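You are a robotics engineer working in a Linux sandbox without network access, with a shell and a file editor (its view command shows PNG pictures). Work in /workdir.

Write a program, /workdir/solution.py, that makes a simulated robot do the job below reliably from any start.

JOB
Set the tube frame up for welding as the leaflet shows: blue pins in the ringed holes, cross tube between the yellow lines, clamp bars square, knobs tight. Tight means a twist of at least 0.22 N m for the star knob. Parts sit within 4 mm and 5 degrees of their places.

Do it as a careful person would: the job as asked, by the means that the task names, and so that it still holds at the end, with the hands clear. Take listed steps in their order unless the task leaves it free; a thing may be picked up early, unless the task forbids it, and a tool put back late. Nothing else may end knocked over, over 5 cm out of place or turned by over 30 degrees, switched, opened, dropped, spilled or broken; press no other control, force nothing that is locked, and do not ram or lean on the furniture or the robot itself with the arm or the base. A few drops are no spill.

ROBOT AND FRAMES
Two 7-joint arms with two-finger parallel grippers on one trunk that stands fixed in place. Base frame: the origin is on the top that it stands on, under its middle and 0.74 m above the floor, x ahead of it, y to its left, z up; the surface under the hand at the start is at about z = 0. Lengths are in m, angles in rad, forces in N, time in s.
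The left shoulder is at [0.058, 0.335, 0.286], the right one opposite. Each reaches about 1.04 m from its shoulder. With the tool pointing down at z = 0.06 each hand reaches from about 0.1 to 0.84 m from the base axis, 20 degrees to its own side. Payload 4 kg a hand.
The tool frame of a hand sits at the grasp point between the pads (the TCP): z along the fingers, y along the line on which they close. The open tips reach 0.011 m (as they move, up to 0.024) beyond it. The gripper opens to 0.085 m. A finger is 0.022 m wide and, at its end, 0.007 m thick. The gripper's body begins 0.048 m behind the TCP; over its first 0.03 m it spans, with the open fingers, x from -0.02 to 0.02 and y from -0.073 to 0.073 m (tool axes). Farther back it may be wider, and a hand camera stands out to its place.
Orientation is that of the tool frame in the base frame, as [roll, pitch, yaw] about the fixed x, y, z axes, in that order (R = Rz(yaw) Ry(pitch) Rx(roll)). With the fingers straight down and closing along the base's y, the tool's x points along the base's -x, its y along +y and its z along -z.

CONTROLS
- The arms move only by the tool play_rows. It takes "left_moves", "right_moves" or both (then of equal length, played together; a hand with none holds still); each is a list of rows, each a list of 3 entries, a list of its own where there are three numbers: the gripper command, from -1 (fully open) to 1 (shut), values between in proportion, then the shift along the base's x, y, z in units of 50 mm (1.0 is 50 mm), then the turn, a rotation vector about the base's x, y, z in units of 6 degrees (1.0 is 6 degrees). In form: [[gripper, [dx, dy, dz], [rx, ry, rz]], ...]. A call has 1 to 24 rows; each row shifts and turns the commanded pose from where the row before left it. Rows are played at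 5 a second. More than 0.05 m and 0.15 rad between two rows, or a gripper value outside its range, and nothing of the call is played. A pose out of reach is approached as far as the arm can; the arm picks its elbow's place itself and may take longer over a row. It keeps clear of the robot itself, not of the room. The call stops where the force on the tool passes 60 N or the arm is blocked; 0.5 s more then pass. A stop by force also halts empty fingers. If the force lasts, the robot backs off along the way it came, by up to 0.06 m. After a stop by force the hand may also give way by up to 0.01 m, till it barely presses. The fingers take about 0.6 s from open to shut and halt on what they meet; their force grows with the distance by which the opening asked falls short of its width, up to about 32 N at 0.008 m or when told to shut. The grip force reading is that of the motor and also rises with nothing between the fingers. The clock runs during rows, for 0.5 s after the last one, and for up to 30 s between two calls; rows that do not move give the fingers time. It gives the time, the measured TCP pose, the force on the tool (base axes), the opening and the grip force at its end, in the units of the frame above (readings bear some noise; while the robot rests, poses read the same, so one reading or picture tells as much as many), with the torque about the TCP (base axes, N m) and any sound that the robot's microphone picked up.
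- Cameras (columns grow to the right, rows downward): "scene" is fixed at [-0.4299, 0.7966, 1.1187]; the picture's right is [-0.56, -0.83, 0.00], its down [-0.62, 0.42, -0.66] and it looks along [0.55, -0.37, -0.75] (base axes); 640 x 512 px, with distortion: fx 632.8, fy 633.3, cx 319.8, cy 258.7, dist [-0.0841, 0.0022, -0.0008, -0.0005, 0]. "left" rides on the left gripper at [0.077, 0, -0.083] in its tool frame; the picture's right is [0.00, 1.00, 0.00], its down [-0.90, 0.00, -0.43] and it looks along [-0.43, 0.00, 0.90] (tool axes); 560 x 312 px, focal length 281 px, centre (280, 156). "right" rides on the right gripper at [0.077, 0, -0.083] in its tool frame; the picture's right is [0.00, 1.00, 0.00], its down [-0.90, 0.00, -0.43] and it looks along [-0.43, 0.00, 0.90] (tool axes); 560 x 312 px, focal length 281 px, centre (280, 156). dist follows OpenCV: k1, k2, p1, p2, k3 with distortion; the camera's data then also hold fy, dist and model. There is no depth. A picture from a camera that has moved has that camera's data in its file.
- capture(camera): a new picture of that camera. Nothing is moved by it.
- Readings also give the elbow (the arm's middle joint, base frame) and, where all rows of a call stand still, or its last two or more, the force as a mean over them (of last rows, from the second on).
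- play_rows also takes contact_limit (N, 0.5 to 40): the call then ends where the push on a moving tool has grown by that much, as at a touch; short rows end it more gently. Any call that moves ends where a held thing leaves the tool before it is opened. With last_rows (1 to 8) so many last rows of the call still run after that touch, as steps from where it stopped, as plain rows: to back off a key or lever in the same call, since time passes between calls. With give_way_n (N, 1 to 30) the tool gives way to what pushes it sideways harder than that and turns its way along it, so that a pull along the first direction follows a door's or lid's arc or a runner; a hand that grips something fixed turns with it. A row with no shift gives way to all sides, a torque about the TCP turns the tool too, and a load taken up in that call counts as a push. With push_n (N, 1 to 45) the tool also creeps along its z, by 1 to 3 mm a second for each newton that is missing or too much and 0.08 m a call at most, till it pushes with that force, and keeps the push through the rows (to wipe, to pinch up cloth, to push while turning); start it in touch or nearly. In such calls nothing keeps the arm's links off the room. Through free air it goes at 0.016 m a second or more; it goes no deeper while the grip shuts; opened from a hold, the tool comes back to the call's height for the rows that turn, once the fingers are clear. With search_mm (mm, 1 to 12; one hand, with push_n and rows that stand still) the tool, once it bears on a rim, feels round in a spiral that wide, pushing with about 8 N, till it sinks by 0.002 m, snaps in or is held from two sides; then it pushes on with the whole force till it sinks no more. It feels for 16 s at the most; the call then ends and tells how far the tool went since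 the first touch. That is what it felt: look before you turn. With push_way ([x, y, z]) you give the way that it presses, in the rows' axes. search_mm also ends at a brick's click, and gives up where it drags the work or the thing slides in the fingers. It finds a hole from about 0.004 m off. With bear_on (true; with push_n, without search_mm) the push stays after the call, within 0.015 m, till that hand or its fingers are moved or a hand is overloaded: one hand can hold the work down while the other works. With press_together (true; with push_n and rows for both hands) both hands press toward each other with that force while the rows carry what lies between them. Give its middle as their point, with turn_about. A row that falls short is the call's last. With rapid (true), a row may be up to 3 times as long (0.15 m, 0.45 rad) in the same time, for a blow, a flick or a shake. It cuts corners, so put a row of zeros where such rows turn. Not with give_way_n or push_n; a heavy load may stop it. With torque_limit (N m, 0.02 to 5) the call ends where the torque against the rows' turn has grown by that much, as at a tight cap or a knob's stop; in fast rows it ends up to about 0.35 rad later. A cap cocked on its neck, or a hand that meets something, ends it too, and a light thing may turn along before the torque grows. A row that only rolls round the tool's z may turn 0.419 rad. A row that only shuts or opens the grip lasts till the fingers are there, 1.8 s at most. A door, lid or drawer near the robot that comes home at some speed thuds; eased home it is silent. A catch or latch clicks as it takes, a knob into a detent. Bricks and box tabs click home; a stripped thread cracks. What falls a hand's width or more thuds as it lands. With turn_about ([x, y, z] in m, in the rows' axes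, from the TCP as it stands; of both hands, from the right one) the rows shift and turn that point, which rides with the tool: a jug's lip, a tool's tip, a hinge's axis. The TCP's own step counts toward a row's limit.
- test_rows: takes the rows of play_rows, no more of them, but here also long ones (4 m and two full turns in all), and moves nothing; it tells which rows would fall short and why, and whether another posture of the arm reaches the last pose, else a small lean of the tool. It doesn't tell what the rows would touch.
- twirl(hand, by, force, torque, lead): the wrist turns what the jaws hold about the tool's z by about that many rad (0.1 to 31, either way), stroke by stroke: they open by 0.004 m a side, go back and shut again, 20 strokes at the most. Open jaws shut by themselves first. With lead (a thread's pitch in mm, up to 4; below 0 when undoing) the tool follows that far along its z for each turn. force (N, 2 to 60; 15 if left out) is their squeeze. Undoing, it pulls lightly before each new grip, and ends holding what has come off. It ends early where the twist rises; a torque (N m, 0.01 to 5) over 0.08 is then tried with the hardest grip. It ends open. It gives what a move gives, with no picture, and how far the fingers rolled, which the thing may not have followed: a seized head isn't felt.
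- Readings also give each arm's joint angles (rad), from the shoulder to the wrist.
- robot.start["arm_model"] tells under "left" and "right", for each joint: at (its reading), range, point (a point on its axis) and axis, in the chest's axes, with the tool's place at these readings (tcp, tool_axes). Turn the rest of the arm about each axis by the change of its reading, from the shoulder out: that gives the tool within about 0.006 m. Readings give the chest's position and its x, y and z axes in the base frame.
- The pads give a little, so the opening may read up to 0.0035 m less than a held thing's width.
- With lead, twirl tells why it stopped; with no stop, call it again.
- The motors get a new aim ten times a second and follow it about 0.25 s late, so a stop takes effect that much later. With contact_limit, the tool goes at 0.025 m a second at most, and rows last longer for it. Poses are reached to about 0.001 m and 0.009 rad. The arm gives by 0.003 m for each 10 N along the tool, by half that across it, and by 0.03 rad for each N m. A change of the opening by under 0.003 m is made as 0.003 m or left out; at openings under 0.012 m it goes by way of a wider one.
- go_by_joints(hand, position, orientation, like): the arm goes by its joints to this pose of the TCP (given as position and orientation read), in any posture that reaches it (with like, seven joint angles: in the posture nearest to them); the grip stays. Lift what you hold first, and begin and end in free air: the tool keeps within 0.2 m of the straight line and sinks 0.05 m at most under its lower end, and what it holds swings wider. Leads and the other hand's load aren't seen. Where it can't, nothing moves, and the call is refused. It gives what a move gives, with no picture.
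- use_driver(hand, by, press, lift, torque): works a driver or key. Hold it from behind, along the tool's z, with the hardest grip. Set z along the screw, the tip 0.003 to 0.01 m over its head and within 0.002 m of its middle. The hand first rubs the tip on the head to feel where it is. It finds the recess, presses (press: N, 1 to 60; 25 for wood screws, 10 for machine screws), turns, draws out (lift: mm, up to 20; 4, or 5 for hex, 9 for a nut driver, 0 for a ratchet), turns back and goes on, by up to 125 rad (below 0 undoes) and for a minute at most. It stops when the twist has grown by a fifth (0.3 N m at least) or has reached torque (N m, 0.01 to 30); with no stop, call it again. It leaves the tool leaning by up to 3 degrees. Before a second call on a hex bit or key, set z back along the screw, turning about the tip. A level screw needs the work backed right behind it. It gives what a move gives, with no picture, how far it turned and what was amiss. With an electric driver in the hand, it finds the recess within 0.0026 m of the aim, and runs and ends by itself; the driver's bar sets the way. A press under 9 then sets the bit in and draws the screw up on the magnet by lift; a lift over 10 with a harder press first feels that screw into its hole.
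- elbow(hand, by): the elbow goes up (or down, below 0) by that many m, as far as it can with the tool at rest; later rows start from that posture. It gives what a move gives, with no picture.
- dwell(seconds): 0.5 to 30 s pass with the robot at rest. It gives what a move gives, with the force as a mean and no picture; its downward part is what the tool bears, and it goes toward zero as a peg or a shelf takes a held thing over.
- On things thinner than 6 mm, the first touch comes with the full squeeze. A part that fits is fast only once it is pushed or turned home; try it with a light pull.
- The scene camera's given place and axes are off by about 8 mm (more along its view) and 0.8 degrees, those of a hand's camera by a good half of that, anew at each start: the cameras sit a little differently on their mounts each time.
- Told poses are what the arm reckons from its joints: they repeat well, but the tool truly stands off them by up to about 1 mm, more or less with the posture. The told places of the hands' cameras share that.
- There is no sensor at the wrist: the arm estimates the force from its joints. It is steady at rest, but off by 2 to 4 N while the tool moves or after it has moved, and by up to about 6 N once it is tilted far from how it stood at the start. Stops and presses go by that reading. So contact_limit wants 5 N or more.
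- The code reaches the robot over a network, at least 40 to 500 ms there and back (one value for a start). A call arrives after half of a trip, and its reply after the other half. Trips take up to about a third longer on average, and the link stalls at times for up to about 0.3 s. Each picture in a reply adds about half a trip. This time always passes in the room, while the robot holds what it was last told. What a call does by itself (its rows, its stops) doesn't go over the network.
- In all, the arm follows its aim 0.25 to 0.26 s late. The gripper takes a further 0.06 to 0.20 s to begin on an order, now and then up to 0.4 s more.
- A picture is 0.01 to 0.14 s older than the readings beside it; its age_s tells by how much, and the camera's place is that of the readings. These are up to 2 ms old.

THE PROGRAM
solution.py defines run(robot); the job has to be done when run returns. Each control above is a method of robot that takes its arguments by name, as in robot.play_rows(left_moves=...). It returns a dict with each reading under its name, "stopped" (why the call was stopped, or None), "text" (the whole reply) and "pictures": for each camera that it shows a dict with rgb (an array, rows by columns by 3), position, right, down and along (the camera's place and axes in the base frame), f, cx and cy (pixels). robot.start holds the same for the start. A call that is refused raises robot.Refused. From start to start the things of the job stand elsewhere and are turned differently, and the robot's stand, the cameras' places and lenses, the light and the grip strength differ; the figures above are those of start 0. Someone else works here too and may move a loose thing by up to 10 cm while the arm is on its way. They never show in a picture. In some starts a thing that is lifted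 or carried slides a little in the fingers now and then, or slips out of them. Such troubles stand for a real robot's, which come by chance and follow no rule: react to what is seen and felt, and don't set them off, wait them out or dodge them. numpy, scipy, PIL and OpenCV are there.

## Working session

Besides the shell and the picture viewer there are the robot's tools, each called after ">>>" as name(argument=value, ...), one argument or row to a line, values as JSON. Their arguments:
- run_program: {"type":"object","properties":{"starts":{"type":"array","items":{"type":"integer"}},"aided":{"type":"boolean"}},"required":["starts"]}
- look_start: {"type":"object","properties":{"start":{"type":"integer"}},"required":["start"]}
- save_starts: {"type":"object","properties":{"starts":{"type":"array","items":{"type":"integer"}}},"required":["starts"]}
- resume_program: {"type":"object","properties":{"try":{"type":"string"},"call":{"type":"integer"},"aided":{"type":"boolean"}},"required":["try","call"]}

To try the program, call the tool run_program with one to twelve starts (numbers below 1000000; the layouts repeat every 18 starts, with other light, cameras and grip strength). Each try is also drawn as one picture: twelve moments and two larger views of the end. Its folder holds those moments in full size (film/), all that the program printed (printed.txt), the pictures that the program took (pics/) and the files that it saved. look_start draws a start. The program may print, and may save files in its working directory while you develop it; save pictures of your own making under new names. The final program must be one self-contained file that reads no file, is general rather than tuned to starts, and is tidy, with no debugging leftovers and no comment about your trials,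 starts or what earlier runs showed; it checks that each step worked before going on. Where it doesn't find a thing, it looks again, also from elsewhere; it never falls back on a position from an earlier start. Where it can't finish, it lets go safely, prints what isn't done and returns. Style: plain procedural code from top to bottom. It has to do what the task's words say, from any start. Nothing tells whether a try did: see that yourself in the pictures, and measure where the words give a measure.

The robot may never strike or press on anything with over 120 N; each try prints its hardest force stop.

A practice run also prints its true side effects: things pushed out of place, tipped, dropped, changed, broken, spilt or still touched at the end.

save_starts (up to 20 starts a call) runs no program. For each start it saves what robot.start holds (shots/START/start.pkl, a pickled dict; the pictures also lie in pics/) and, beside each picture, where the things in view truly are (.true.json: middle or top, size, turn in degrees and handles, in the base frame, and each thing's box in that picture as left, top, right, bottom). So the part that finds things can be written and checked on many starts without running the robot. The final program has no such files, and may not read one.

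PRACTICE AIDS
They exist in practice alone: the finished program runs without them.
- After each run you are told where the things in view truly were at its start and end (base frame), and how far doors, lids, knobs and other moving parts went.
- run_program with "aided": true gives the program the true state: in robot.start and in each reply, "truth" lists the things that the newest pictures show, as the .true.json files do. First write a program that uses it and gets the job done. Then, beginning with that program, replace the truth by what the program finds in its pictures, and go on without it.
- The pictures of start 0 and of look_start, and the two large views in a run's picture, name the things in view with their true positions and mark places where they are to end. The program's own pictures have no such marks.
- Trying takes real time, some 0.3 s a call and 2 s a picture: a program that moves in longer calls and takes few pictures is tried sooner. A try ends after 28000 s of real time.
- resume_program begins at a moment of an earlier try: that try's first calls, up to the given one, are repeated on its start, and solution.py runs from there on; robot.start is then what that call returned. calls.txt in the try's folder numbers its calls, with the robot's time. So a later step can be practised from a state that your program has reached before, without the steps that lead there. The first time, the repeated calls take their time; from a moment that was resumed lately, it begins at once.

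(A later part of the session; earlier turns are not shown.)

>>> run_program(
  starts=[6],
  aided=true,
)

```text
start 6: the program ran to its end; ended at 103 s after 56 calls; force stops 0; side effects: none; picture: runs/009_start6/film.png
truly, at the start (base frame, m): stop pin middle [0.152, -0.048, 0.025], turned -136.0 degrees; stop pin middle [0.11, -0.089, 0.025], turned -136.0 degrees; stop pin middle [0.068, -0.129, 0.025], turned -136.0 degrees; stop pin middle [0.194, -0.092, 0.025], turned -136.0 degrees; stop pin middle [0.152, -0.132, 0.025], turned -136.0 degrees; stop pin middle [0.11, -0.172, 0.025], turned -136.0 degrees; long mitred tube middle [0.569, 0.463, 0.01], turned -46.0 degrees; short mitred tube middle [0.548, 0.282, 0.01], turned -158.0 degrees; clamp bar middle [-0.025, -0.161, 0.005], turned -120.0 degrees; long mitred tube middle [0.72, 0.428, 0.01], turned -56.0 degrees; short mitred tube middle [0.628, 0.265, 0.01], turned -136.0 degrees; clamp bar middle [-0.117, -0.189, 0.005], turned -149.0 degrees; cross tube middle [0.639, 0.206, 0.01], turned -148.0 degrees; star knob middle [0.245, -0.204, 0.012], turned -103.0 degrees; star knob middle [0.191, -0.329, 0.012], turned -112.0 degrees; leaflet middle [0.578, -0.09, 0.133], turned -137.0 degrees
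truly, at the end (base frame, m): stop pin middle [0.152, -0.048, 0.025], turned -136.0 degrees; stop pin middle [0.11, -0.089, 0.025], turned -136.0 degrees; stop pin middle [0.068, -0.129, 0.025], turned -136.0 degrees; stop pin middle [0.194, -0.092, 0.025], turned -136.0 degrees; stop pin middle [0.152, -0.132, 0.025], turned -136.0 degrees; stop pin middle [0.11, -0.172, 0.025], turned -136.0 degrees; long mitred tube middle [0.569, 0.463, 0.01], turned -46.0 degrees; short mitred tube middle [0.548, 0.282, 0.01], turned -158.0 degrees; clamp bar middle [-0.025, -0.161, 0.005], turned -120.0 degrees; long mitred tube middle [0.72, 0.428, 0.01], turned -56.0 degrees; short mitred tube middle [0.628, 0.265, 0.01], turned -136.0 degrees; clamp bar middle [-0.117, -0.189, 0.005], turned -149.0 degrees; cross tube middle [0.639, 0.206, 0.01], turned -148.0 degrees; star knob middle [0.245, -0.204, 0.012], turned -103.0 degrees; star knob middle [0.191, -0.329, 0.012], turned -112.0 degrees; welding rod pack middle [0.27, -0.45, 0.025], turned -134.0 degrees
```

```bash
cd /workdir; ls src dev runs; wc -l src/*.py
```

```text
dev:
ba.py
base0.py
build.sh
common.py
meas.py
mont.py
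plates.py
ring0.py
sheet.py
t1.py
t2.py
t3.py
t4.py
t5.py

runs:
002_start1
003_start9
004_start9
005_start3
005_start9
006_start1
007_start1
008_start1
009_start6

src:
10_head.py
20_cam.py
30_arm.py
40_plan.py
45_view.py
50_cal.py
  119 src/10_head.py
  156 src/20_cam.py
   66 src/30_arm.py
  168 src/40_plan.py
   83 src/45_view.py
   79 src/50_cal.py
  671 total
```

```bash
cd /workdir; cat src/10_head.py src/20_cam.py src/30_arm.py
```

```text
"""Set a tube frame up for welding: stop pins, tubes, cross tube, clamp bars, star knobs.

The hand cameras are first calibrated on the holes of the jig plate. Each part is then found in
their pictures, picked up, measured in the fingers, put in its place and checked there.
"""
import itertools
from types import SimpleNamespace

import cv2
import numpy as np
from scipy import ndimage
from scipy.optimize import least_squares
from scipy.spatial.transform import Rotation

# The jig, in its own frame: u along the long side, v away from the robot.
PLATE_TOP = 0.036
PLATE_HALF = (0.175, 0.125)
HOLES = np.array([(0.05 * i, 0.05 * j) for i in range(-3, 4) for j in range(-2, 3)])
RINGS = np.array([(-0.15, 0), (-0.1, 0.1), (-0.1, -0.1), (0.1, 0.1), (0.1, -0.1), (0.15, 0)])
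STUDS = np.array([(-0.075, 0.0), (0.075, 0.0)])
STUD_HEIGHT = 0.046

# Half sizes of the parts (of a pin, its head). A mitred tube's long side is toward its +y.
HALF = {"pin": (0.0125, 0.0125, 0.011), "long tube": (0.1365, 0.01, 0.01),
        "short tube": (0.0865, 0.01, 0.01), "cross tube": (0.066, 0.01, 0.01),
        "clamp bar": (0.086, 0.014, 0.005), "knob": (0.0225, 0.0225, 0.012)}
TUBES = ("long tube", "short tube", "cross tube")
ROUND = ("pin", "knob")
PIN_BLOCK_TOP = 0.022
CLUTTER_TOP = 0.055

# The robot.
HANDS = ("left", "right")
CAMERA_AT = np.array([0.077, 0.0, -0.083])
CAMERA_AXES = np.array([[0, 1, 0], [-0.9025, 0, -0.4307], [-0.4307, 0, 0.9025]]).T
UPPER_ARM, FOREARM, WRIST_BACK = 0.4208, 0.3143, 0.3095
FINGERS_DOWN = np.diag([-1.0, 1.0, -1.0])
UP = np.array([0.0, 0.0, 1.0])

# The map of the bench top.
CELL = 0.004
MAP_CORNER = np.array([-0.5, -0.9])
MAP_POINTS = np.stack(np.meshgrid(np.arange(440) * CELL + MAP_CORNER[0], np.arange(520) * CELL + MAP_CORNER[1],
                                  [0.0]), axis=-1)[:, :, 0]

# What is known of the robot and the bench as the job goes on.
W = SimpleNamespace()


class Trouble(Exception):
    """A step did not go as planned."""


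# ---------------------------------------------------------------- geometry

def wrap(angle):
    return (angle + np.pi) % (2 * np.pi) - np.pi


def unit(vectors):
    return vectors / np.maximum(np.linalg.norm(vectors, axis=-1, keepdims=True), 1e-12)


def heading(angle):
    return np.array([np.cos(angle), np.sin(angle), 0.0])


def bearing(vector):
    return np.arctan2(vector[1], vector[0])


def spin(angle):
    c, s = np.cos(angle), np.sin(angle)
    return np.array([[c, -s, 0], [s, c, 0], [0, 0, 1.0]])


def turned(vector):
    return Rotation.from_rotvec(vector).as_matrix()


def axes_of(poses):
    """Tool axes of poses (x, y, z, yaw, lean, roll).

    With no lean or roll the fingers point down and the camera is behind them as seen along yaw.
    """
    return Rotation.from_euler("xyz", np.asarray(poses)[..., [5, 4, 3]] * [1, -1, 1]).as_matrix() @ FINGERS_DOWN


def pose_of(at, axes):
    angles = Rotation.from_matrix(axes @ FINGERS_DOWN).as_euler("xyz")
    return np.concatenate([at, angles[..., ::-1] * [1, -1, 1]], axis=-1)


def moved(pose, by):
    return pose + np.concatenate([by, np.zeros(3)])


def raised(pose, by):
    return moved(pose, by * UP)


def circle(radius, z=0.0, count=24):
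    angles = np.arange(count) * 2 * np.pi / count
    return np.stack([radius * np.cos(angles), radius * np.sin(angles), np.full(count, z)], axis=1)


def on_plate(uv, height=0.0, plate=None):
    """Base-frame points for jig coordinates."""
    x, y, yaw = W.plate if plate is None else plate
    return np.array([x, y, PLATE_TOP + height]) + np.asarray(uv, float)[..., :2] @ spin(yaw)[:, :2].T


def to_plate(points):
    return (np.asarray(points)[..., :2] - W.plate[:2]) @ spin(W.plate[2])[:2, :2]


def over_plate(points, margin=0.0):
    return (np.abs(to_plate(points)) < np.add(PLATE_HALF, margin)).all(axis=-1)


# ---------------------------------------------------------------- cameras

def make_view(picture, hand, gap):
    told = np.array([picture["right"], picture["down"], picture["along"]], float).T
    view = SimpleNamespace(
        hand=hand, gap=gap, rgb=np.asarray(picture["rgb"]), told_at=np.array(picture["position"], float),
        told_axes=Rotation.from_matrix(told).as_matrix(), f=picture["f"],
        centre=np.array([picture["cx"], picture["cy"]], float))
    view.smooth = cv2.GaussianBlur(view.rgb.astype(np.float32), (0, 0), 0.6)
    view.tool_axes = view.told_axes @ CAMERA_AXES.T
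    view.tool_at = view.told_at - view.tool_axes @ CAMERA_AT
    return remounted(view)


def remounted(view):
    view.fingers = finger_mask(mounted(view, W.mount[view.hand]))
    return view


def mounted(view, mount):
    """Correct the told camera place by the measured error of its mount."""
    view.at = view.told_at + view.told_axes @ mount[:3]
    view.axes = view.told_axes @ turned(mount[3:])
    return view


def project(view, points):
    local = (np.asarray(points) - view.at) @ view.axes
    return view.centre + view.f * local[..., :2] / np.maximum(local[..., 2:], 1e-3)


def back_project(view, pixels, z):
    flat = (np.asarray(pixels, float) - view.centre) / view.f
    rays = np.concatenate([flat, np.ones_like(flat[..., :1])], axis=-1) @ view.axes.T
    return view.at + rays * (z - view.at[2]) / np.minimum(rays[..., 2:], -1e-3)


def in_picture(view, pixels, margin=2):
    rows, columns = view.rgb.shape[:2]
    return ((pixels >= margin) & (pixels <= np.array([columns, rows]) - 1 - margin)).all(axis=-1)


def finger_mask(view):
    """1 where the hand's own fingers may be in the picture."""
    mask, tip, half = np.zeros(view.rgb.shape[:2], np.uint8), tip_length(view.gap), view.gap / 2
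    stations = [(tip + 0.001, half, half + 0.009, 0.0125), (tip - 0.02, half, half + 0.013, 0.0125),
                (tip - 0.039, half, half + 0.026, 0.0145), (-0.035, half + 0.002, 0.072, 0.021), (-0.05, 0.01, 0.075, 0.021)]
    for side, k in itertools.product((-1, 1), range(len(stations) - 1)):
        corners = np.array([(x * depth, side * y, z) for z, inner, outer, depth in stations[k:k + 2]
                            for x in (-1, 1) for y in (inner, outer)])
        pixels = project(view, view.tool_at + corners @ view.tool_axes.T)
        cv2.fillConvexPoly(mask, cv2.convexHull(np.round(pixels).astype(np.int32)), 1)
    return mask.astype(np.float32)


def in_view(view, pixels):
    """Whether pixels are in the picture and not behind the fingers."""
    return in_picture(view, pixels) & (sample(view.fingers, pixels) < 0.5)


def sample(image, pixels):
    flat = np.clip(pixels, -1000, 2000).reshape(-1, 2)
    grid = np.zeros((len(flat) // 256 + 1, 256, 2), np.float32)
    grid.reshape(-1, 2)[:len(flat)] = flat
    values = cv2.remap(image, grid, None, cv2.INTER_LINEAR, borderMode=cv2.BORDER_REPLICATE)
    return values.reshape((-1,) + image.shape[2:])[:len(flat)].reshape(np.shape(pixels)[:-1] + image.shape[2:])


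def steepest(image, pixels, normals, reach):
    """Where a one-channel image rises most steeply along each normal: pixels, and how steeply."""
    steps = np.arange(-reach - 1, reach + 1.01, 0.25)
    profile = sample(image, pixels[..., None, :] + steps[:, None] * normals[..., None, :])
    slope = ndimage.gaussian_filter1d(profile, 2.0, axis=-1, order=1, mode="nearest") * 4
    k = slope[..., 4:-4].argmax(axis=-1)[..., None] + 4
    before, peak, after = (np.take_along_axis(slope, k + d, axis=-1)[..., 0] for d in (-1, 0, 1))
    shift = np.clip(0.5 * (before - after) / np.minimum(before - 2 * peak + after, -1e-6), -1, 1)
    return pixels + (steps[k[..., 0]] + 0.25 * shift)[..., None] * normals, peak


def fit_circle(view, image, centre, radius, reach):
    """Centre, radius and scatter (pixels) of a level circle at whose rim the image rises outward."""
    ring = circle(1.0, count=32)
    pixels = project(view, centre + radius * ring)
    if not in_picture(view, pixels).all():
        return None
    along = np.roll(pixels, -1, axis=0) - np.roll(pixels, 1, axis=0)
    normals = along[:, ::-1] * [1, -1] / np.linalg.norm(along, axis=1, keepdims=True)
    normals *= np.sign(np.sum(normals * (pixels - pixels.mean(axis=0))))
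    found, slope = steepest(image, pixels, normals, reach)
    rim = back_project(view, found, centre[2]) - centre
    pixel_size = radius / np.linalg.norm(pixels - pixels.mean(axis=0), axis=1).mean()
    design = np.column_stack([2 * rim[:, :2], np.ones(len(rim))])
    weight = np.ones(len(rim))
    for _ in range(5):
        x, y, c = np.linalg.lstsq(design * weight[:, None], (rim ** 2).sum(axis=1) * weight, rcond=None)[0]
        size = np.sqrt(max(c + x * x + y * y, 1e-9))
        miss = (np.linalg.norm(rim - [x, y, 0], axis=1) - size) / pixel_size
        weight = 1 / np.sqrt(1 + (miss / 0.4) ** 4)
    return centre + [x, y, 0], size, np.quantile(np.abs(miss), 0.8), np.quantile(slope, 0.2)


# ---------------------------------------------------------------- the plate

def yellowness(view):
    red, green, blue = np.moveaxis(view.smooth, -1, 0)
    return np.minimum(red, 1.15 * green) - blue


def ring_candidates(view):
    """Places of yellow rings with a dark middle."""
    yellow = yellowness(view)
    mask = (yellow > 0.3 * view.smooth.max(axis=-1)) & (yellow > 25)
    contours, nesting = cv2.findContours(mask.astype(np.uint8), cv2.RETR_CCOMP, cv2.CHAIN_APPROX_NONE)
    places = []
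    for k, contour in enumerate(contours):
        if nesting[0, k, 2] >= 0 and len(contour) > 15:
            rim = back_project(view, contour[:, 0], PLATE_TOP)
            radii = np.linalg.norm(rim - rim.mean(axis=0), axis=1)
            if 0.012 < radii.mean() < 0.020 and radii.std() < 0.0025:
                places.append(rim.mean(axis=0)[:2])
    return np.array(places).reshape(-1, 2)


def plate_from_rings(places):
    """The plate's (x, y, yaw) that explains most rings; None with fewer than four."""
    best, most = None, 3.0
    for a, b in itertools.combinations(places, 2):
        for p, q in itertools.permutations(RINGS, 2):
            if abs(np.linalg.norm(b - a) - np.linalg.norm(q - p)) > 0.012:
                continue
            yaw = bearing(b - a) - bearing(q - p)
            middle = (a + b) / 2 - spin(yaw)[:2, :2] @ (p + q) / 2
            rings = on_plate(RINGS, plate=(*middle, yaw))[:, :2]
            miss = np.linalg.norm(rings[:, None] - places, axis=2).min(axis=1)
            score = np.sum(1 - 0.2 * miss[miss < 0.012] / 0.012)
            if score > most:
                facing = heading(yaw + np.pi / 2)[:2] @ middle > 0
                best, most = np.array([*middle, wrap(yaw if facing else yaw + np.pi)]), score
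    return best


def plate_marks(view, plate, reach):
    """Jig coordinates and pixels of the rings and holes that show clearly."""
    grey, yellow = view.smooth.mean(axis=-1), -yellowness(view)
    marks, pixels = [], []
    for hole in HOLES:
        ringed = np.abs(RINGS - hole).sum(axis=1).min() < 1e-6
        image, radius, steep = (yellow, 0.016, 6.0) if ringed else (grey, 0.0077, 2.0)
        fit = fit_circle(view, image, on_plate(hole, plate=plate), radius, reach)
        fit = fit and fit_circle(view, image, fit[0], radius, 2)
        if fit and abs(fit[1] - radius) < 0.0013 and fit[2] < 0.4 and fit[3] > steep:
            marks.append(hole)
            pixels.append(project(view, fit[0]))
    return np.array(marks).reshape(-1, 2), np.array(pixels).reshape(-1, 2)


# ---------------------------------------------------------------- driving the arms

def note(reply):
    W.now = reply
    return reply


def pose_now(hand):
    return pose_of(np.array(W.now[hand + "_position"], float),
                   Rotation.from_euler("xyz", W.now[hand + "_orientation"]).as_matrix())


def opening(hand):
    return W.now[hand + "_finger_gap"]


def difference(goal, pose):
    change = goal - pose
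    change[..., 3] = wrap(change[..., 3])
    return change


def line(start, end, step):
    """Poses along a straight move, close enough together to be one row each."""
    change = difference(end, start)
    count = int(np.ceil(max(np.linalg.norm(change[:3]) / step, np.linalg.norm(change[3:]) / 0.11, 1e-3)))
    return start + np.outer(np.arange(1, count + 1) / count, change)


def rows_through(hand, poses, step):
    """Rows for play_rows that lead from the present pose through the given ones."""
    rows, last = [], pose_now(hand)
    for goal in poses:
        for pose in line(last, goal, step):
            turn = Rotation.from_matrix(axes_of(pose) @ axes_of(last).T).as_rotvec()
            rows.append([W.grip[hand], ((pose - last)[:3] / 0.05).tolist(), (turn / np.radians(6)).tolist()])
            last = pose
    return rows


def still_row(hand):
    return [W.grip[hand], [0.0, 0.0, 0.0], [0.0, 0.0, 0.0]]


def play(hand, rows, **options):
    """Play rows, as many as there are; returns why they were stopped, if they were."""
    for k in range(0, len(rows), 24):
        if note(W.robot.play_rows(**{hand + "_moves": rows[k:k + 24]}, **options))["stopped"]:
            return W.now["stopped"]
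    return None


def set_jaws(hand, gap):
    W.grip[hand] = float(np.clip(1 - gap / 0.0425, -1, 1))
    play(hand, [still_row(hand)])


def shift(hand, goal, step=0.02, **options):
    """A straight move; returns why it was stopped, if it was."""
    return play(hand, rows_through(hand, [goal], step) + [still_row(hand)], **options)


def look(hand):
    return make_view(W.robot.capture(camera=hand)["pictures"][hand], hand, opening(hand))
```

```bash
cd /workdir; cat src/40_plan.py src/45_view.py src/50_cal.py; cat dev/t5.py dev/common.py dev/build.sh dev/mont.py
```

```text
# ---------------------------------------------------------------- reach and clearance

def block(at, yaw, half, top, rounding=0.0, slope=0.0):
    """An upright obstacle; its top may rise by slope along its second axis."""
    return np.array([at[0], at[1], yaw, half[0], half[1], top, rounding, slope])


def tall_obstacles():
    """The camera mast, the arms' columns and the leaflet."""
    blocks = [block((0, 0), 0, (0, 0), 0.13, 0.055), block((-0.03, 0), 0, (0.06, 0.012), 1.5, 0.02)]
    blocks += [block(W.shoulder[hand], 0, (0, 0), 0.36, 0.052) for hand in HANDS]
    return blocks + ([] if W.leaflet is None else [W.leaflet])


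def obstacles(but=None):
    blocks = tall_obstacles()
    if W.plate is not None:
        blocks.append(block(W.plate, W.plate[2], PLATE_HALF, PLATE_TOP))
        blocks += [block(stud, 0, (0, 0), PLATE_TOP + STUD_HEIGHT, 0.004) for stud in on_plate(STUDS)]
    for part in W.parts:
        if part is not but:
            blocks.append(part_block(part))
        if in_pin_block(part):
            blocks.append(block(part.at, 0, (0, 0), PIN_BLOCK_TOP, 0.035))
    return np.array(blocks)


def block_distances(points, blocks):
    x, y, yaw, length, width, top, rounding, slope = np.transpose(blocks)
    dx, dy = points[..., 0, None] - x, points[..., 1, None] - y
    along, across = dx * np.cos(yaw) + dy * np.sin(yaw), dy * np.cos(yaw) - dx * np.sin(yaw)
    beside = np.hypot(np.maximum(np.abs(along) - length, 0), np.maximum(np.abs(across) - width, 0)) - rounding
    above = (points[..., 2, None] - top - slope * np.minimum(across, 0.6 * width)) / np.hypot(1, slope)
    return np.where((beside > 0) & (above > 0), np.hypot(beside, above), np.maximum(beside, above)).min(axis=-1)


def map_value(image, points):
    return sample(image, (points[..., :2] - MAP_CORNER) / CELL)


def clearance(balls, blocks):
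    """The least distance of balls (..., n, 4) from the blocks and from the clutter on the bench."""
    clutter = np.maximum(map_value(W.clutter_distance, balls), balls[..., 2] - CLUTTER_TOP)
    return (np.minimum(block_distances(balls, blocks), clutter) - balls[..., 3]).min(axis=-1)


def tip_length(gap):
    """How far the finger tips reach beyond the TCP."""
    return np.interp(gap, [0.0, 0.025, 0.04, 0.06, 0.085], [0.024, 0.0237, 0.0224, 0.0189, 0.011])


def hand_balls(gap):
    """The gripper and its camera as balls (x, y, z, radius) in the tool frame."""
    tip, balls = tip_length(gap), []
    for side in (-1, 1):
        for back, radius in ((0.004, 0.004), (0.011, 0.0045), (0.019, 0.006), (0.029, 0.009)):
            balls += [(x * (0.0115 - radius), side * (gap / 2 + radius), tip - back, radius) for x in (-1, 0, 1)]
        balls += [(0, side * (gap / 2 + 0.016), tip - 0.045, 0.016), (0, side * 0.052, -0.063, 0.022),
                  (0, side * 0.02, -0.065, 0.022), (0.06, side * 0.025, -0.16, 0.03)]
    balls += [(0, 0, z, 0.048) for z in (-0.11, -0.16, -0.21, -0.26, -0.31)]
    balls += [(0.082, 0, -0.088, 0.028), (0.055, 0, -0.11, 0.02)]
    return np.array(balls)


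def balls_at(poses, balls):
    centres = poses[:, None, :3] + np.einsum("nij,bj->nbi", axes_of(poses), balls[:, :3])
    return np.concatenate([centres, np.broadcast_to(balls[:, 3:], centres.shape[:2] + (1,))], axis=-1)


def wrist_of(hand, poses):
    """Where the wrist is, as seen from the shoulder."""
    return poses[..., :3] - WRIST_BACK * axes_of(poses)[..., 2] - W.shoulder[hand]


def twist_of(hand, poses):
    """The wrist's roll from the middle of its range, where the camera points away from the shoulder."""
    return wrap(poses[..., 3] - bearing(wrist_of(hand, poses).T) - np.pi)


def ease(hand, poses):
    """How far (about in rad) the arm, elbow up, is from the end of its reach; below 0 is beyond it."""
    axes, wrist = axes_of(poses), wrist_of(hand, poses)
    span, level = np.linalg.norm(wrist, axis=1), np.hypot(wrist[:, 0], wrist[:, 1])
    lift = np.arctan2(wrist[:, 2], level) + np.arccos(
        np.clip((UPPER_ARM ** 2 + span ** 2 - FOREARM ** 2) / (2 * UPPER_ARM * span), -1, 1))
    elbow = UPPER_ARM * np.column_stack([wrist[:, :2] * (np.cos(lift) / level)[:, None], np.sin(lift)])
    forearm = unit(wrist - elbow)
    bend = np.arccos(np.clip(np.sum(forearm * axes[:, :, 2], axis=1), -1, 1))
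    hinge = np.cross(axes[:, :, 2], forearm)
    roll = np.arctan2(np.sum(hinge * axes[:, :, 0], axis=1), np.sum(hinge * axes[:, :, 1], axis=1))
    return np.min([(span - 0.26) * 8, (0.72 - span) * 8, (level - 0.15) * 8, 1.97 - bend, bend - 0.25,
                   2.92 - np.abs(roll), 2.8 - np.abs(bearing(wrist.T))], axis=0)


# ---------------------------------------------------------------- ways through the air

def swing(hand, start, end, bow):
    """Poses round the shoulder from start to end, the wrist rolling the way that its range allows."""
    first, last = ([np.hypot(*wrist_of(hand, pose)[:2]), bearing(wrist_of(hand, pose)), pose[2],
                    twist_of(hand, pose), *pose[4:]] for pose in (start, end))
    share = np.linspace(0, 1, 401)
    radius, round_, z, twist, lean, roll = (first + np.outer(share, np.subtract(last, first))).T
    radius = radius + bow * np.sin(np.pi * share)
    poses = np.column_stack([radius * np.cos(round_), radius * np.sin(round_), z, twist + round_ + np.pi, lean, roll])
    poses[:, :2] += W.shoulder[hand][:2] + WRIST_BACK * axes_of(poses)[:, :2, 2]
    steps = np.diff(poses, axis=0)
    way = np.cumsum(np.maximum(np.linalg.norm(steps[:, :3], axis=1) / 0.03, np.linalg.norm(steps[:, 3:], axis=1) / 0.09))
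    count = int(np.ceil(way[-1] + 1e-6))
    return poses[1 + np.minimum(np.searchsorted(way, np.arange(1, count + 1) * way[-1] / count), 399)]


def route(hand, goal):
    """A clear way to the goal: up, across and down; None if there is none."""
    start, blocks, balls = pose_now(hand), obstacles(), hand_balls(opening(hand))
    if W.held[hand]:
        balls = np.vstack([balls, part_balls(W.held[hand])])
    ends = np.array([start, goal])
    room = clearance(balls_at(ends, balls), blocks) - 0.002
    least_ease = min(0.0, ease(hand, ends).min() - 0.03)
    top = max(start[2], goal[2])
    for margin in (0.02, 0.01):
        for height in [top] + [z for z in (0.1, 0.12, 0.14, 0.17, 0.2, 0.24, 0.29, 0.34) if z > top + 0.005]:
            first, last = raised(start, height - start[2]), raised(goal, height - goal[2])
            level_room = clearance(balls_at(np.array([first, last]), balls), blocks).min() - 0.002
            wanted = np.minimum(margin, [room[0], max(level_room, 0.006), room[1]])
            for bow in (0.0, -0.06, 0.06, -0.13, 0.13):
                legs = [line(start, first, 0.03), swing(hand, first, last, bow), line(last, goal, 0.03)]
                if all(ease(hand, leg).min() >= least_ease and clearance(balls_at(leg, balls), blocks).min() >= need
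                       for leg, need in zip(legs, wanted)):
                    poses = np.vstack([start] + legs)
                    return poses[1:][np.abs(wrap(np.diff(poses, axis=0))).max(axis=1) > 2e-4]
    return None


def follow(hand, way):
    stop = play(hand, rows_through(hand, way, 0.04) + [still_row(hand)])
    if stop:
        raise Trouble("the %s hand was stopped: %s" % (hand, stop))
    miss = difference(way[-1], pose_now(hand)) if len(way) else np.zeros(6)
    if np.linalg.norm(miss[:3]) > 0.008 or np.linalg.norm(miss[3:]) > 0.06:
        raise Trouble("the %s hand fell short" % hand)


def travel(hand, goal):
    way = route(hand, goal)
    if way is None:
        raise Trouble("no clear way for the %s hand" % hand)
    follow(hand, way)


def upright(hand, point, z, twist):
    """The pose with the fingers down over a point and this roll of the wrist."""
    return np.array([*point[:2], z, wrap(bearing(point - W.shoulder[hand]) + np.pi + twist), 0.0, 0.0])


def park(hand):
    point = W.shoulder[hand] + 0.38 * heading(1.1 if hand == "left" else -0.9)
    travel(hand, upright(hand, point, 0.34, np.clip(twist_of(hand, pose_now(hand)), -2.3, 2.3)))


def take_over(hand):
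    """Give the bench to this hand: the other one gets out of its way."""
    if W.active != hand:
        park(HANDS[1 - HANDS.index(hand)])
        W.active = hand
    W.plate = W.plate_for.get(hand, W.plate)


# ---------------------------------------------------------------- choosing where to look from

def sight(poses, points, nearest):
    """How well each point shows from each pose: 0 if out of the picture, 1 from close above."""
    axes = axes_of(poses)
    rays = points - (poses[:, :3] + axes @ CAMERA_AT)[:, None]
    local = rays @ (axes @ CAMERA_AXES)
    distance = np.linalg.norm(rays, axis=-1)
    shown = ((np.abs(local[..., 0]) < 0.88 * local[..., 2]) & (local[..., 1] > -0.48 * local[..., 2])
             & (local[..., 1] < 0.1 * local[..., 2]))
    return shown * np.maximum(-rays[..., 2] / distance, 0) ** 2 * np.minimum(1, nearest / distance)


def unhidden(cameras, points):
    """Whether no tall obstacle stands between each camera and each point."""
    shares = np.linspace(0.05, 0.85, 9)[:, None]
    along = points[None, :, None] + shares * (cameras[:, None, None] - points[None, :, None])
    return block_distances(along, tall_obstacles()).min(axis=-1) > 0.003


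def go_and_look(hand, points, nearest, had, avoid=()):
    """Look from the pose that adds most to how well the points have been seen (had).

    Returns the view and how well it shows each point; the camera keeps away from the views to avoid.
    """
    aims = points[np.argsort(had, kind="stable")[:max(1, np.sum(had < 0.3))]]
    aims = np.vstack([aims[::len(aims) // 24 + 1], aims.mean(axis=0)])
    angles = np.array([(0, 0, 0, yaw, lean, 0) for yaw in np.arange(16) * np.pi / 8 for lean in (-0.45, -0.2, 0.1, 0.4)])
    axes = axes_of(angles)
    poses = np.vstack([angles + np.pad(aim - axes @ (CAMERA_AT + distance * np.array([-0.28, 0, 0.96])), ((0, 0), (0, 3)))
                       for aim in aims for distance in nearest * np.array([0.85, 1.1, 1.45])])
    poses = poses[(ease(hand, poses) > 0.1) & (poses[:, 2] < 0.38)]
    if not len(poses):
        return None, None
    shown, now = sight(poses, points, nearest), pose_now(hand)
    cameras = poses[:, :3] + axes_of(poses) @ CAMERA_AT
    worth = (1 - 0.03 * np.abs(twist_of(hand, poses) - twist_of(hand, now))
             - 0.15 * np.linalg.norm(poses[:, :3] - now[:3], axis=1) - 0.1 * np.abs(poses[:, 4]))
    for view in avoid:
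        worth *= np.minimum(1, 0.1 + np.linalg.norm((cameras - view.at)[:, :2], axis=1) / (0.5 * nearest))
    best = np.argsort(-np.maximum(shown - had, 0).sum(axis=1) * worth)[:400]
    best = best[clearance(balls_at(poses[best], hand_balls(opening(hand))), obstacles()) > 0.03][:120]
    if not len(best):
        return None, None
    shown = shown[best] * unhidden(cameras[best], points)
    gain = np.maximum(shown - had, 0).sum(axis=1) * worth[best]
    for k in np.argsort(-gain)[:12]:
        way = route(hand, poses[best[k]]) if gain[k] > 0.02 * len(points) else None
        if way is not None and within_reach(hand, way):
            follow(hand, way)
            return look(hand), shown[k]
    return None, None


def within_reach(hand, way):
    """Ask the robot whether it can follow a way without meeting itself or a joint's end."""
    poses = np.vstack([pose_now(hand), way[::-1][::len(way) // 23 + 1][::-1]])
    if len(poses) < 2:
        return True
    axes = axes_of(poses)
    turns = Rotation.from_matrix(axes[1:] @ axes[:-1].transpose(0, 2, 1)).as_rotvec()
    rows = [[W.grip[hand], (step / 0.05).tolist(), (turn / np.radians(6)).tolist()]
            for step, turn in zip(np.diff(poses[:, :3], axis=0), turns)]
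    return "fall short" not in W.robot.test_rows(**{hand + "_moves": rows})["text"]


def scan(hand, points, nearest=0.36, most=7):
    """Views, one after the other, till the points that this hand can see have all been seen."""
    points = points[block_distances(points, tall_obstacles()) > 0.01]
    had = np.zeros(len(points))
    while len(points) and most > 0 and np.mean(had < 0.3) > 0.02:
        view, shown = go_and_look(hand, points, nearest, had)
        if view is None:
            return
        had, most = np.maximum(had, np.where(shown > 0.3, 1.0, shown)), most - 1
        yield view


def bench_points(u_from, u_to):
    points = on_plate([(u, v) for u in np.arange(u_from, u_to + 0.01, 0.045) for v in np.arange(-0.28, 0.38, 0.045)])
    return points * [1, 1, 0] + 0.02 * UP


# ---------------------------------------------------------------- the plate, the cameras' mounts and the leaflet

def find_plate():
    places = np.zeros((0, 2))
    for x, y, lean in ((0.33, 0.11, -0.25), (0.40, 0.0, -0.25), (0.28, 0.2, -0.25), (0.3, -0.05, 0.0), (0.42, 0.15, 0.0)):
        travel("right", np.array([x, y, 0.35, 0.0, lean, 0.0]))
        view = look("right")
        places = np.vstack([places, ring_candidates(view)])
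        W.plate = plate_from_rings(places)
        if W.plate is not None:
            return view
    raise Trouble("the jig plate was not found")


def calibrate(hand):
    """Measure the plate's place and the error of this hand's camera mount from views of the holes."""
    side = np.sign(twist_of(hand, pose_now(hand)))
    views = []
    for u, v, z, twist in ((0, -0.02, 0.28, 2.6), (-0.09, -0.04, 0.15, 2.5), (0.09, -0.04, 0.15, 2.5),
                           (0, 0, 0.15, 1.3), (0, 0, 0.15, 0.0), (0, 0, 0.15, -1.3), (0, 0, 0.15, -2.5)):
        travel(hand, upright(hand, on_plate((u, v)), z, side * twist))
        views.append(look(hand))

    def misses(x):
        return np.concatenate([(project(mounted(view, x[3:]), on_plate(marks, plate=x[:3])) - pixels).ravel()
                               for view, (marks, pixels) in zip(views, seen)] + [x[3:] / 0.02])

    first = plate_from_rings(ring_candidates(views[0]))
    x = np.concatenate([W.plate if first is None else first, W.mount[hand]])
    for count, reach in ((1, 6), (3, 8), (4, 14), (7, 14), (7, 3)):
        seen = [plate_marks(mounted(view, x[3:]), x[:3], reach) for view in views[:count]]
        x = least_squares(misses, x, loss="soft_l1", f_scale=0.4, x_scale=0.01).x
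    if sum(len(marks) >= 6 for marks, _ in seen) < 6 or np.median(np.abs(misses(x))) > 0.4:
        raise Trouble("the %s camera could not be calibrated" % hand)
    W.plate, W.plate_for[hand], W.mount[hand] = x[:3], x[:3], x[3:]
    print("cal", hand, (x * 1000).round(2), [len(m) for m, _ in seen], misses(x).std())
    return [remounted(view) for view in views]


def leaflet_block(at, yaw):
    """The leaflet by the middle of its lower edge: a sheet that leans back by 30 degrees."""
    return block(at + 0.0965 * heading(yaw + np.pi / 2), yaw, (0.21, 0.0965), 0.167, slope=1.732)


def find_leaflet(views):
    """Find the pale sheet that stands behind the plate by its outline against the bench."""
    across, up = np.linspace(-0.19, 0.19, 14), np.linspace(0.02, 0.16, 7)
    edges = np.array([(u, 0.0, 0, 1) for u in across] + [(-0.21, s, 1, 0) for s in up] + [(0.21, s, -1, 0) for s in up])
    sheet = np.array([[1, 0, 0], [0, 0.5, 0.866]])
    inside, outside = (edges[:, :2] + 0.007 * edges[:, 2:]) @ sheet, (edges[:, :2] - 0.007 * edges[:, 2:]) @ sheet
    places = on_plate([(u, v) for u in np.arange(-0.16, 0.161, 0.006) for v in np.arange(0.13, 0.33, 0.005)]) * [1, 1, 0]
    reds = [np.log(view.smooth[..., 0] + 10) for view in views]
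    best = (0.0, None)
    for yaw in W.plate[2] + np.radians(np.arange(-16, 17, 2)):
        total, count = 0.0, 0.0
        for view, red in zip(views, reds):
            near, far = (project(view, places[:, None] + points @ spin(yaw).T) for points in (inside, outside))
            shown = in_view(view, near) & in_view(view, far)
            total += (shown * np.clip(sample(red, near) - sample(red, far), -0.4, 0.4) / 0.4)
            count += shown
        score = (total / np.maximum(count, 1)).mean(axis=1)
        if score.max() > best[0]:
            best = (score.max(), leaflet_block(places[score.argmax()], yaw))
    print("leaflet", best, to_plate(best[1][:2]))
    return best[1] if best[0] > 0.5 else None


def begin(robot):
    W.robot, W.plate, W.plate_for, W.leaflet, W.parts, W.active = robot, None, {}, None, [], None
    W.mount = {hand: np.zeros(6) for hand in HANDS}
    W.grip = {hand: -1.0 for hand in HANDS}
    W.held = {hand: None for hand in HANDS}
    W.bare = np.zeros(MAP_POINTS.shape[:2], bool)
    W.clutter_distance = np.zeros(MAP_POINTS.shape[:2], np.float32)
    note(robot.start)
    W.shoulder = {hand: np.add(robot.start["chest position"], robot.start["arm_model"][hand]["point"][0]) * [1, 1, 0]
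                  + robot.start["chest position"][2] * UP for hand in HANDS}

def run(robot):
    begin(robot); out={'truth':list(robot.start['truth'])}
    take_over('right'); v0=find_plate()
    for h,(a,b) in (('right',(0.2,0.7)),('left',(-0.66,-0.2))):
        take_over(h)
        views=calibrate(h)
        if h=='right':
            views.append(remounted(v0)); W.leaflet=find_leaflet(views)
        n=len(views)
        for v in scan(h,bench_points(a,b)):
            views.append(v); print(h,pose_now(h),W.now[h+'_joint angles']); out['truth']+=W.now['truth']
        out['truth']+=robot.dwell(seconds=0.5)['truth']
        out[h]=(W.plate,W.mount[h],n,[slim(v) for v in views])
    out['leaflet']=W.leaflet
    pickle.dump(out,open('survey.pkl','wb'))
    print(' '*3000)
import pickle
np.set_printoptions(precision=4,suppress=True,linewidth=150)
def st(h,tag=''):
    print(tag,'t',W.now['t'],pose_now(h),'F',W.now[h+'_force'],'Tz',W.now[h+'_ft_torque'][2],'gap',opening(h),W.now[h+'_finger_force'],str(W.now['stopped'])[:70])
def extra():
    print('   >>',[l for l in W.now['text'].split('\n') if not l.startswith(('left_','right_','chest','t:','left j','right j'))])
KIND={'stop pin':'pin','long mitred tube':'long tube','short mitred tube':'short tube','cross tube':'cross tube','clamp bar':'clamp bar','star knob':'knob'}
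def slim(v): return {k:x for k,x in vars(v).items() if k in('hand','gap','rgb','told_at','told_axes','f','centre','tool_axes','tool_at')}
#!/bin/bash
cd /workdir; cat src/*.py > lib.py; cat lib.py "$@" > solution.py; python3 -m py_compile solution.py
import sys,glob,cv2,numpy as np
run=sys.argv[1]; fs=sorted(glob.glob(f'/workdir/runs/{run}/pics/*.png'),key=lambda f:(int(f.split('/')[-1].split('_')[0]),f))
cols=3
ims=[]
for a in sys.argv[2:]:
    if ':' in a:
        lo,hi=a.split(':'); sel=fs[int(lo or 0):int(hi) if hi else None]
    elif a[0]=='n': sel=[f for f in fs if int(f.split('/')[-1].split('_')[0])==int(a[1:])]
    else: sel=[fs[int(a)]]
    for f in sel:
        im=cv2.resize(cv2.imread(f),(560,312)); cv2.putText(im,f.split('/')[-1][:-4],(4,14),0,0.5,(0,255,255),1); ims.append(im)
while len(ims)%cols: ims.append(ims[0]*0)
cv2.imwrite('/workdir/view/a.png',np.vstack([np.hstack(ims[k:k+cols]) for k in range(0,len(ims),cols)]))
```

```bash
cd /workdir; grep -v '^ *$' runs/009_start6/printed.txt | cut -c1-250; ls runs/009_start6 runs/009_start6/pics | head -60; python3 dev/mont.py 009_start6 8:20; cat runs/009_start6/calls.txt | tail -3; nproc; free -g
```

```text
cal right [  326.92    94.28 -2369.16     4.78     4.03     4.4      3.08    -1.47   -10.03] [24, 16, 20, 25, 20, 25, 27] 0.20016867234977606
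leaflet (np.float64(0.8214285714285714), array([ 0.5799, -0.0871, -2.4041,  0.21  ,  0.0965,  0.167 ,  0.    ,  1.732 ])) [-0.0546  0.3064]
right [ 0.2472 -0.2058  0.3168  1.1836 -0.201   0.0016] [2.211, 0.445, 2.059, 1.93, -0.213, 1.531, -2.028]
right [-0.1507 -0.4118  0.3029 -1.9706 -0.449   0.0036] [0.112, -0.108, 2.611, 1.88, 0.269, 1.569, -2.676]
right [ 0.1249 -0.5644  0.3181 -0.7836 -0.204  -0.0076] [0.71, 0.096, 2.056, 1.881, 0.031, 1.473, -2.574]
cal left [  326.81    94.06 -2367.89     2.36    -2.2     -0.76    -0.16     8.22     5.7 ] [29, 25, 21, 22, 25, 23, 26] 0.19332864285155385
left [ 0.6171  0.3279  0.3183  0.7886 -0.206  -0.0016] [-0.356, 0.916, -1.063, 0.689, 0.604, 1.895, 2.053]
left [ 0.709   0.4811  0.3179 -2.3636 -0.194  -0.0016] [-0.298, 0.845, -0.429, 0.597, 0.45, 1.593, -0.709]
left [ 0.4071  0.2669  0.2287 -2.7456 -0.201   0.0036] [-0.319, 0.141, -0.672, 2.04, 0.291, 0.86, -0.913]
runs/009_start6:
calls.txt
film
film.png
pics
printed.txt
solution.py
survey.pkl

runs/009_start6/pics:
000_left.json
000_left.png
000_right.json
000_right.png
000_scene.json
000_scene.png
004_right.json
004_right.png
006_right.json
006_right.png
009_right.json
009_right.png
011_right.json
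011_right.png
014_right.json
014_right.png
016_right.json
016_right.png
019_right.json
019_right.png
021_right.json
021_right.png
025_right.json
025_right.png
030_right.json
030_right.png
034_right.json
034_right.png
041_left.json
041_left.png
043_left.json
043_left.png
046_left.json
046_left.png
048_left.json
048_left.png
051_left.json
051_left.png
053_left.json
053_left.png
056_left.json
056_left.png
060_left.json
060_left.png
065_left.json
065_left.png
069_left.json
069_left.png
54 101.8 s play_rows
55 101.9 s capture
56 103.1 s dwell
2
               total        used        free      shared  buff/cache   available
Mem:               3           0           3           0           0           3
Swap:              0           0           0
```

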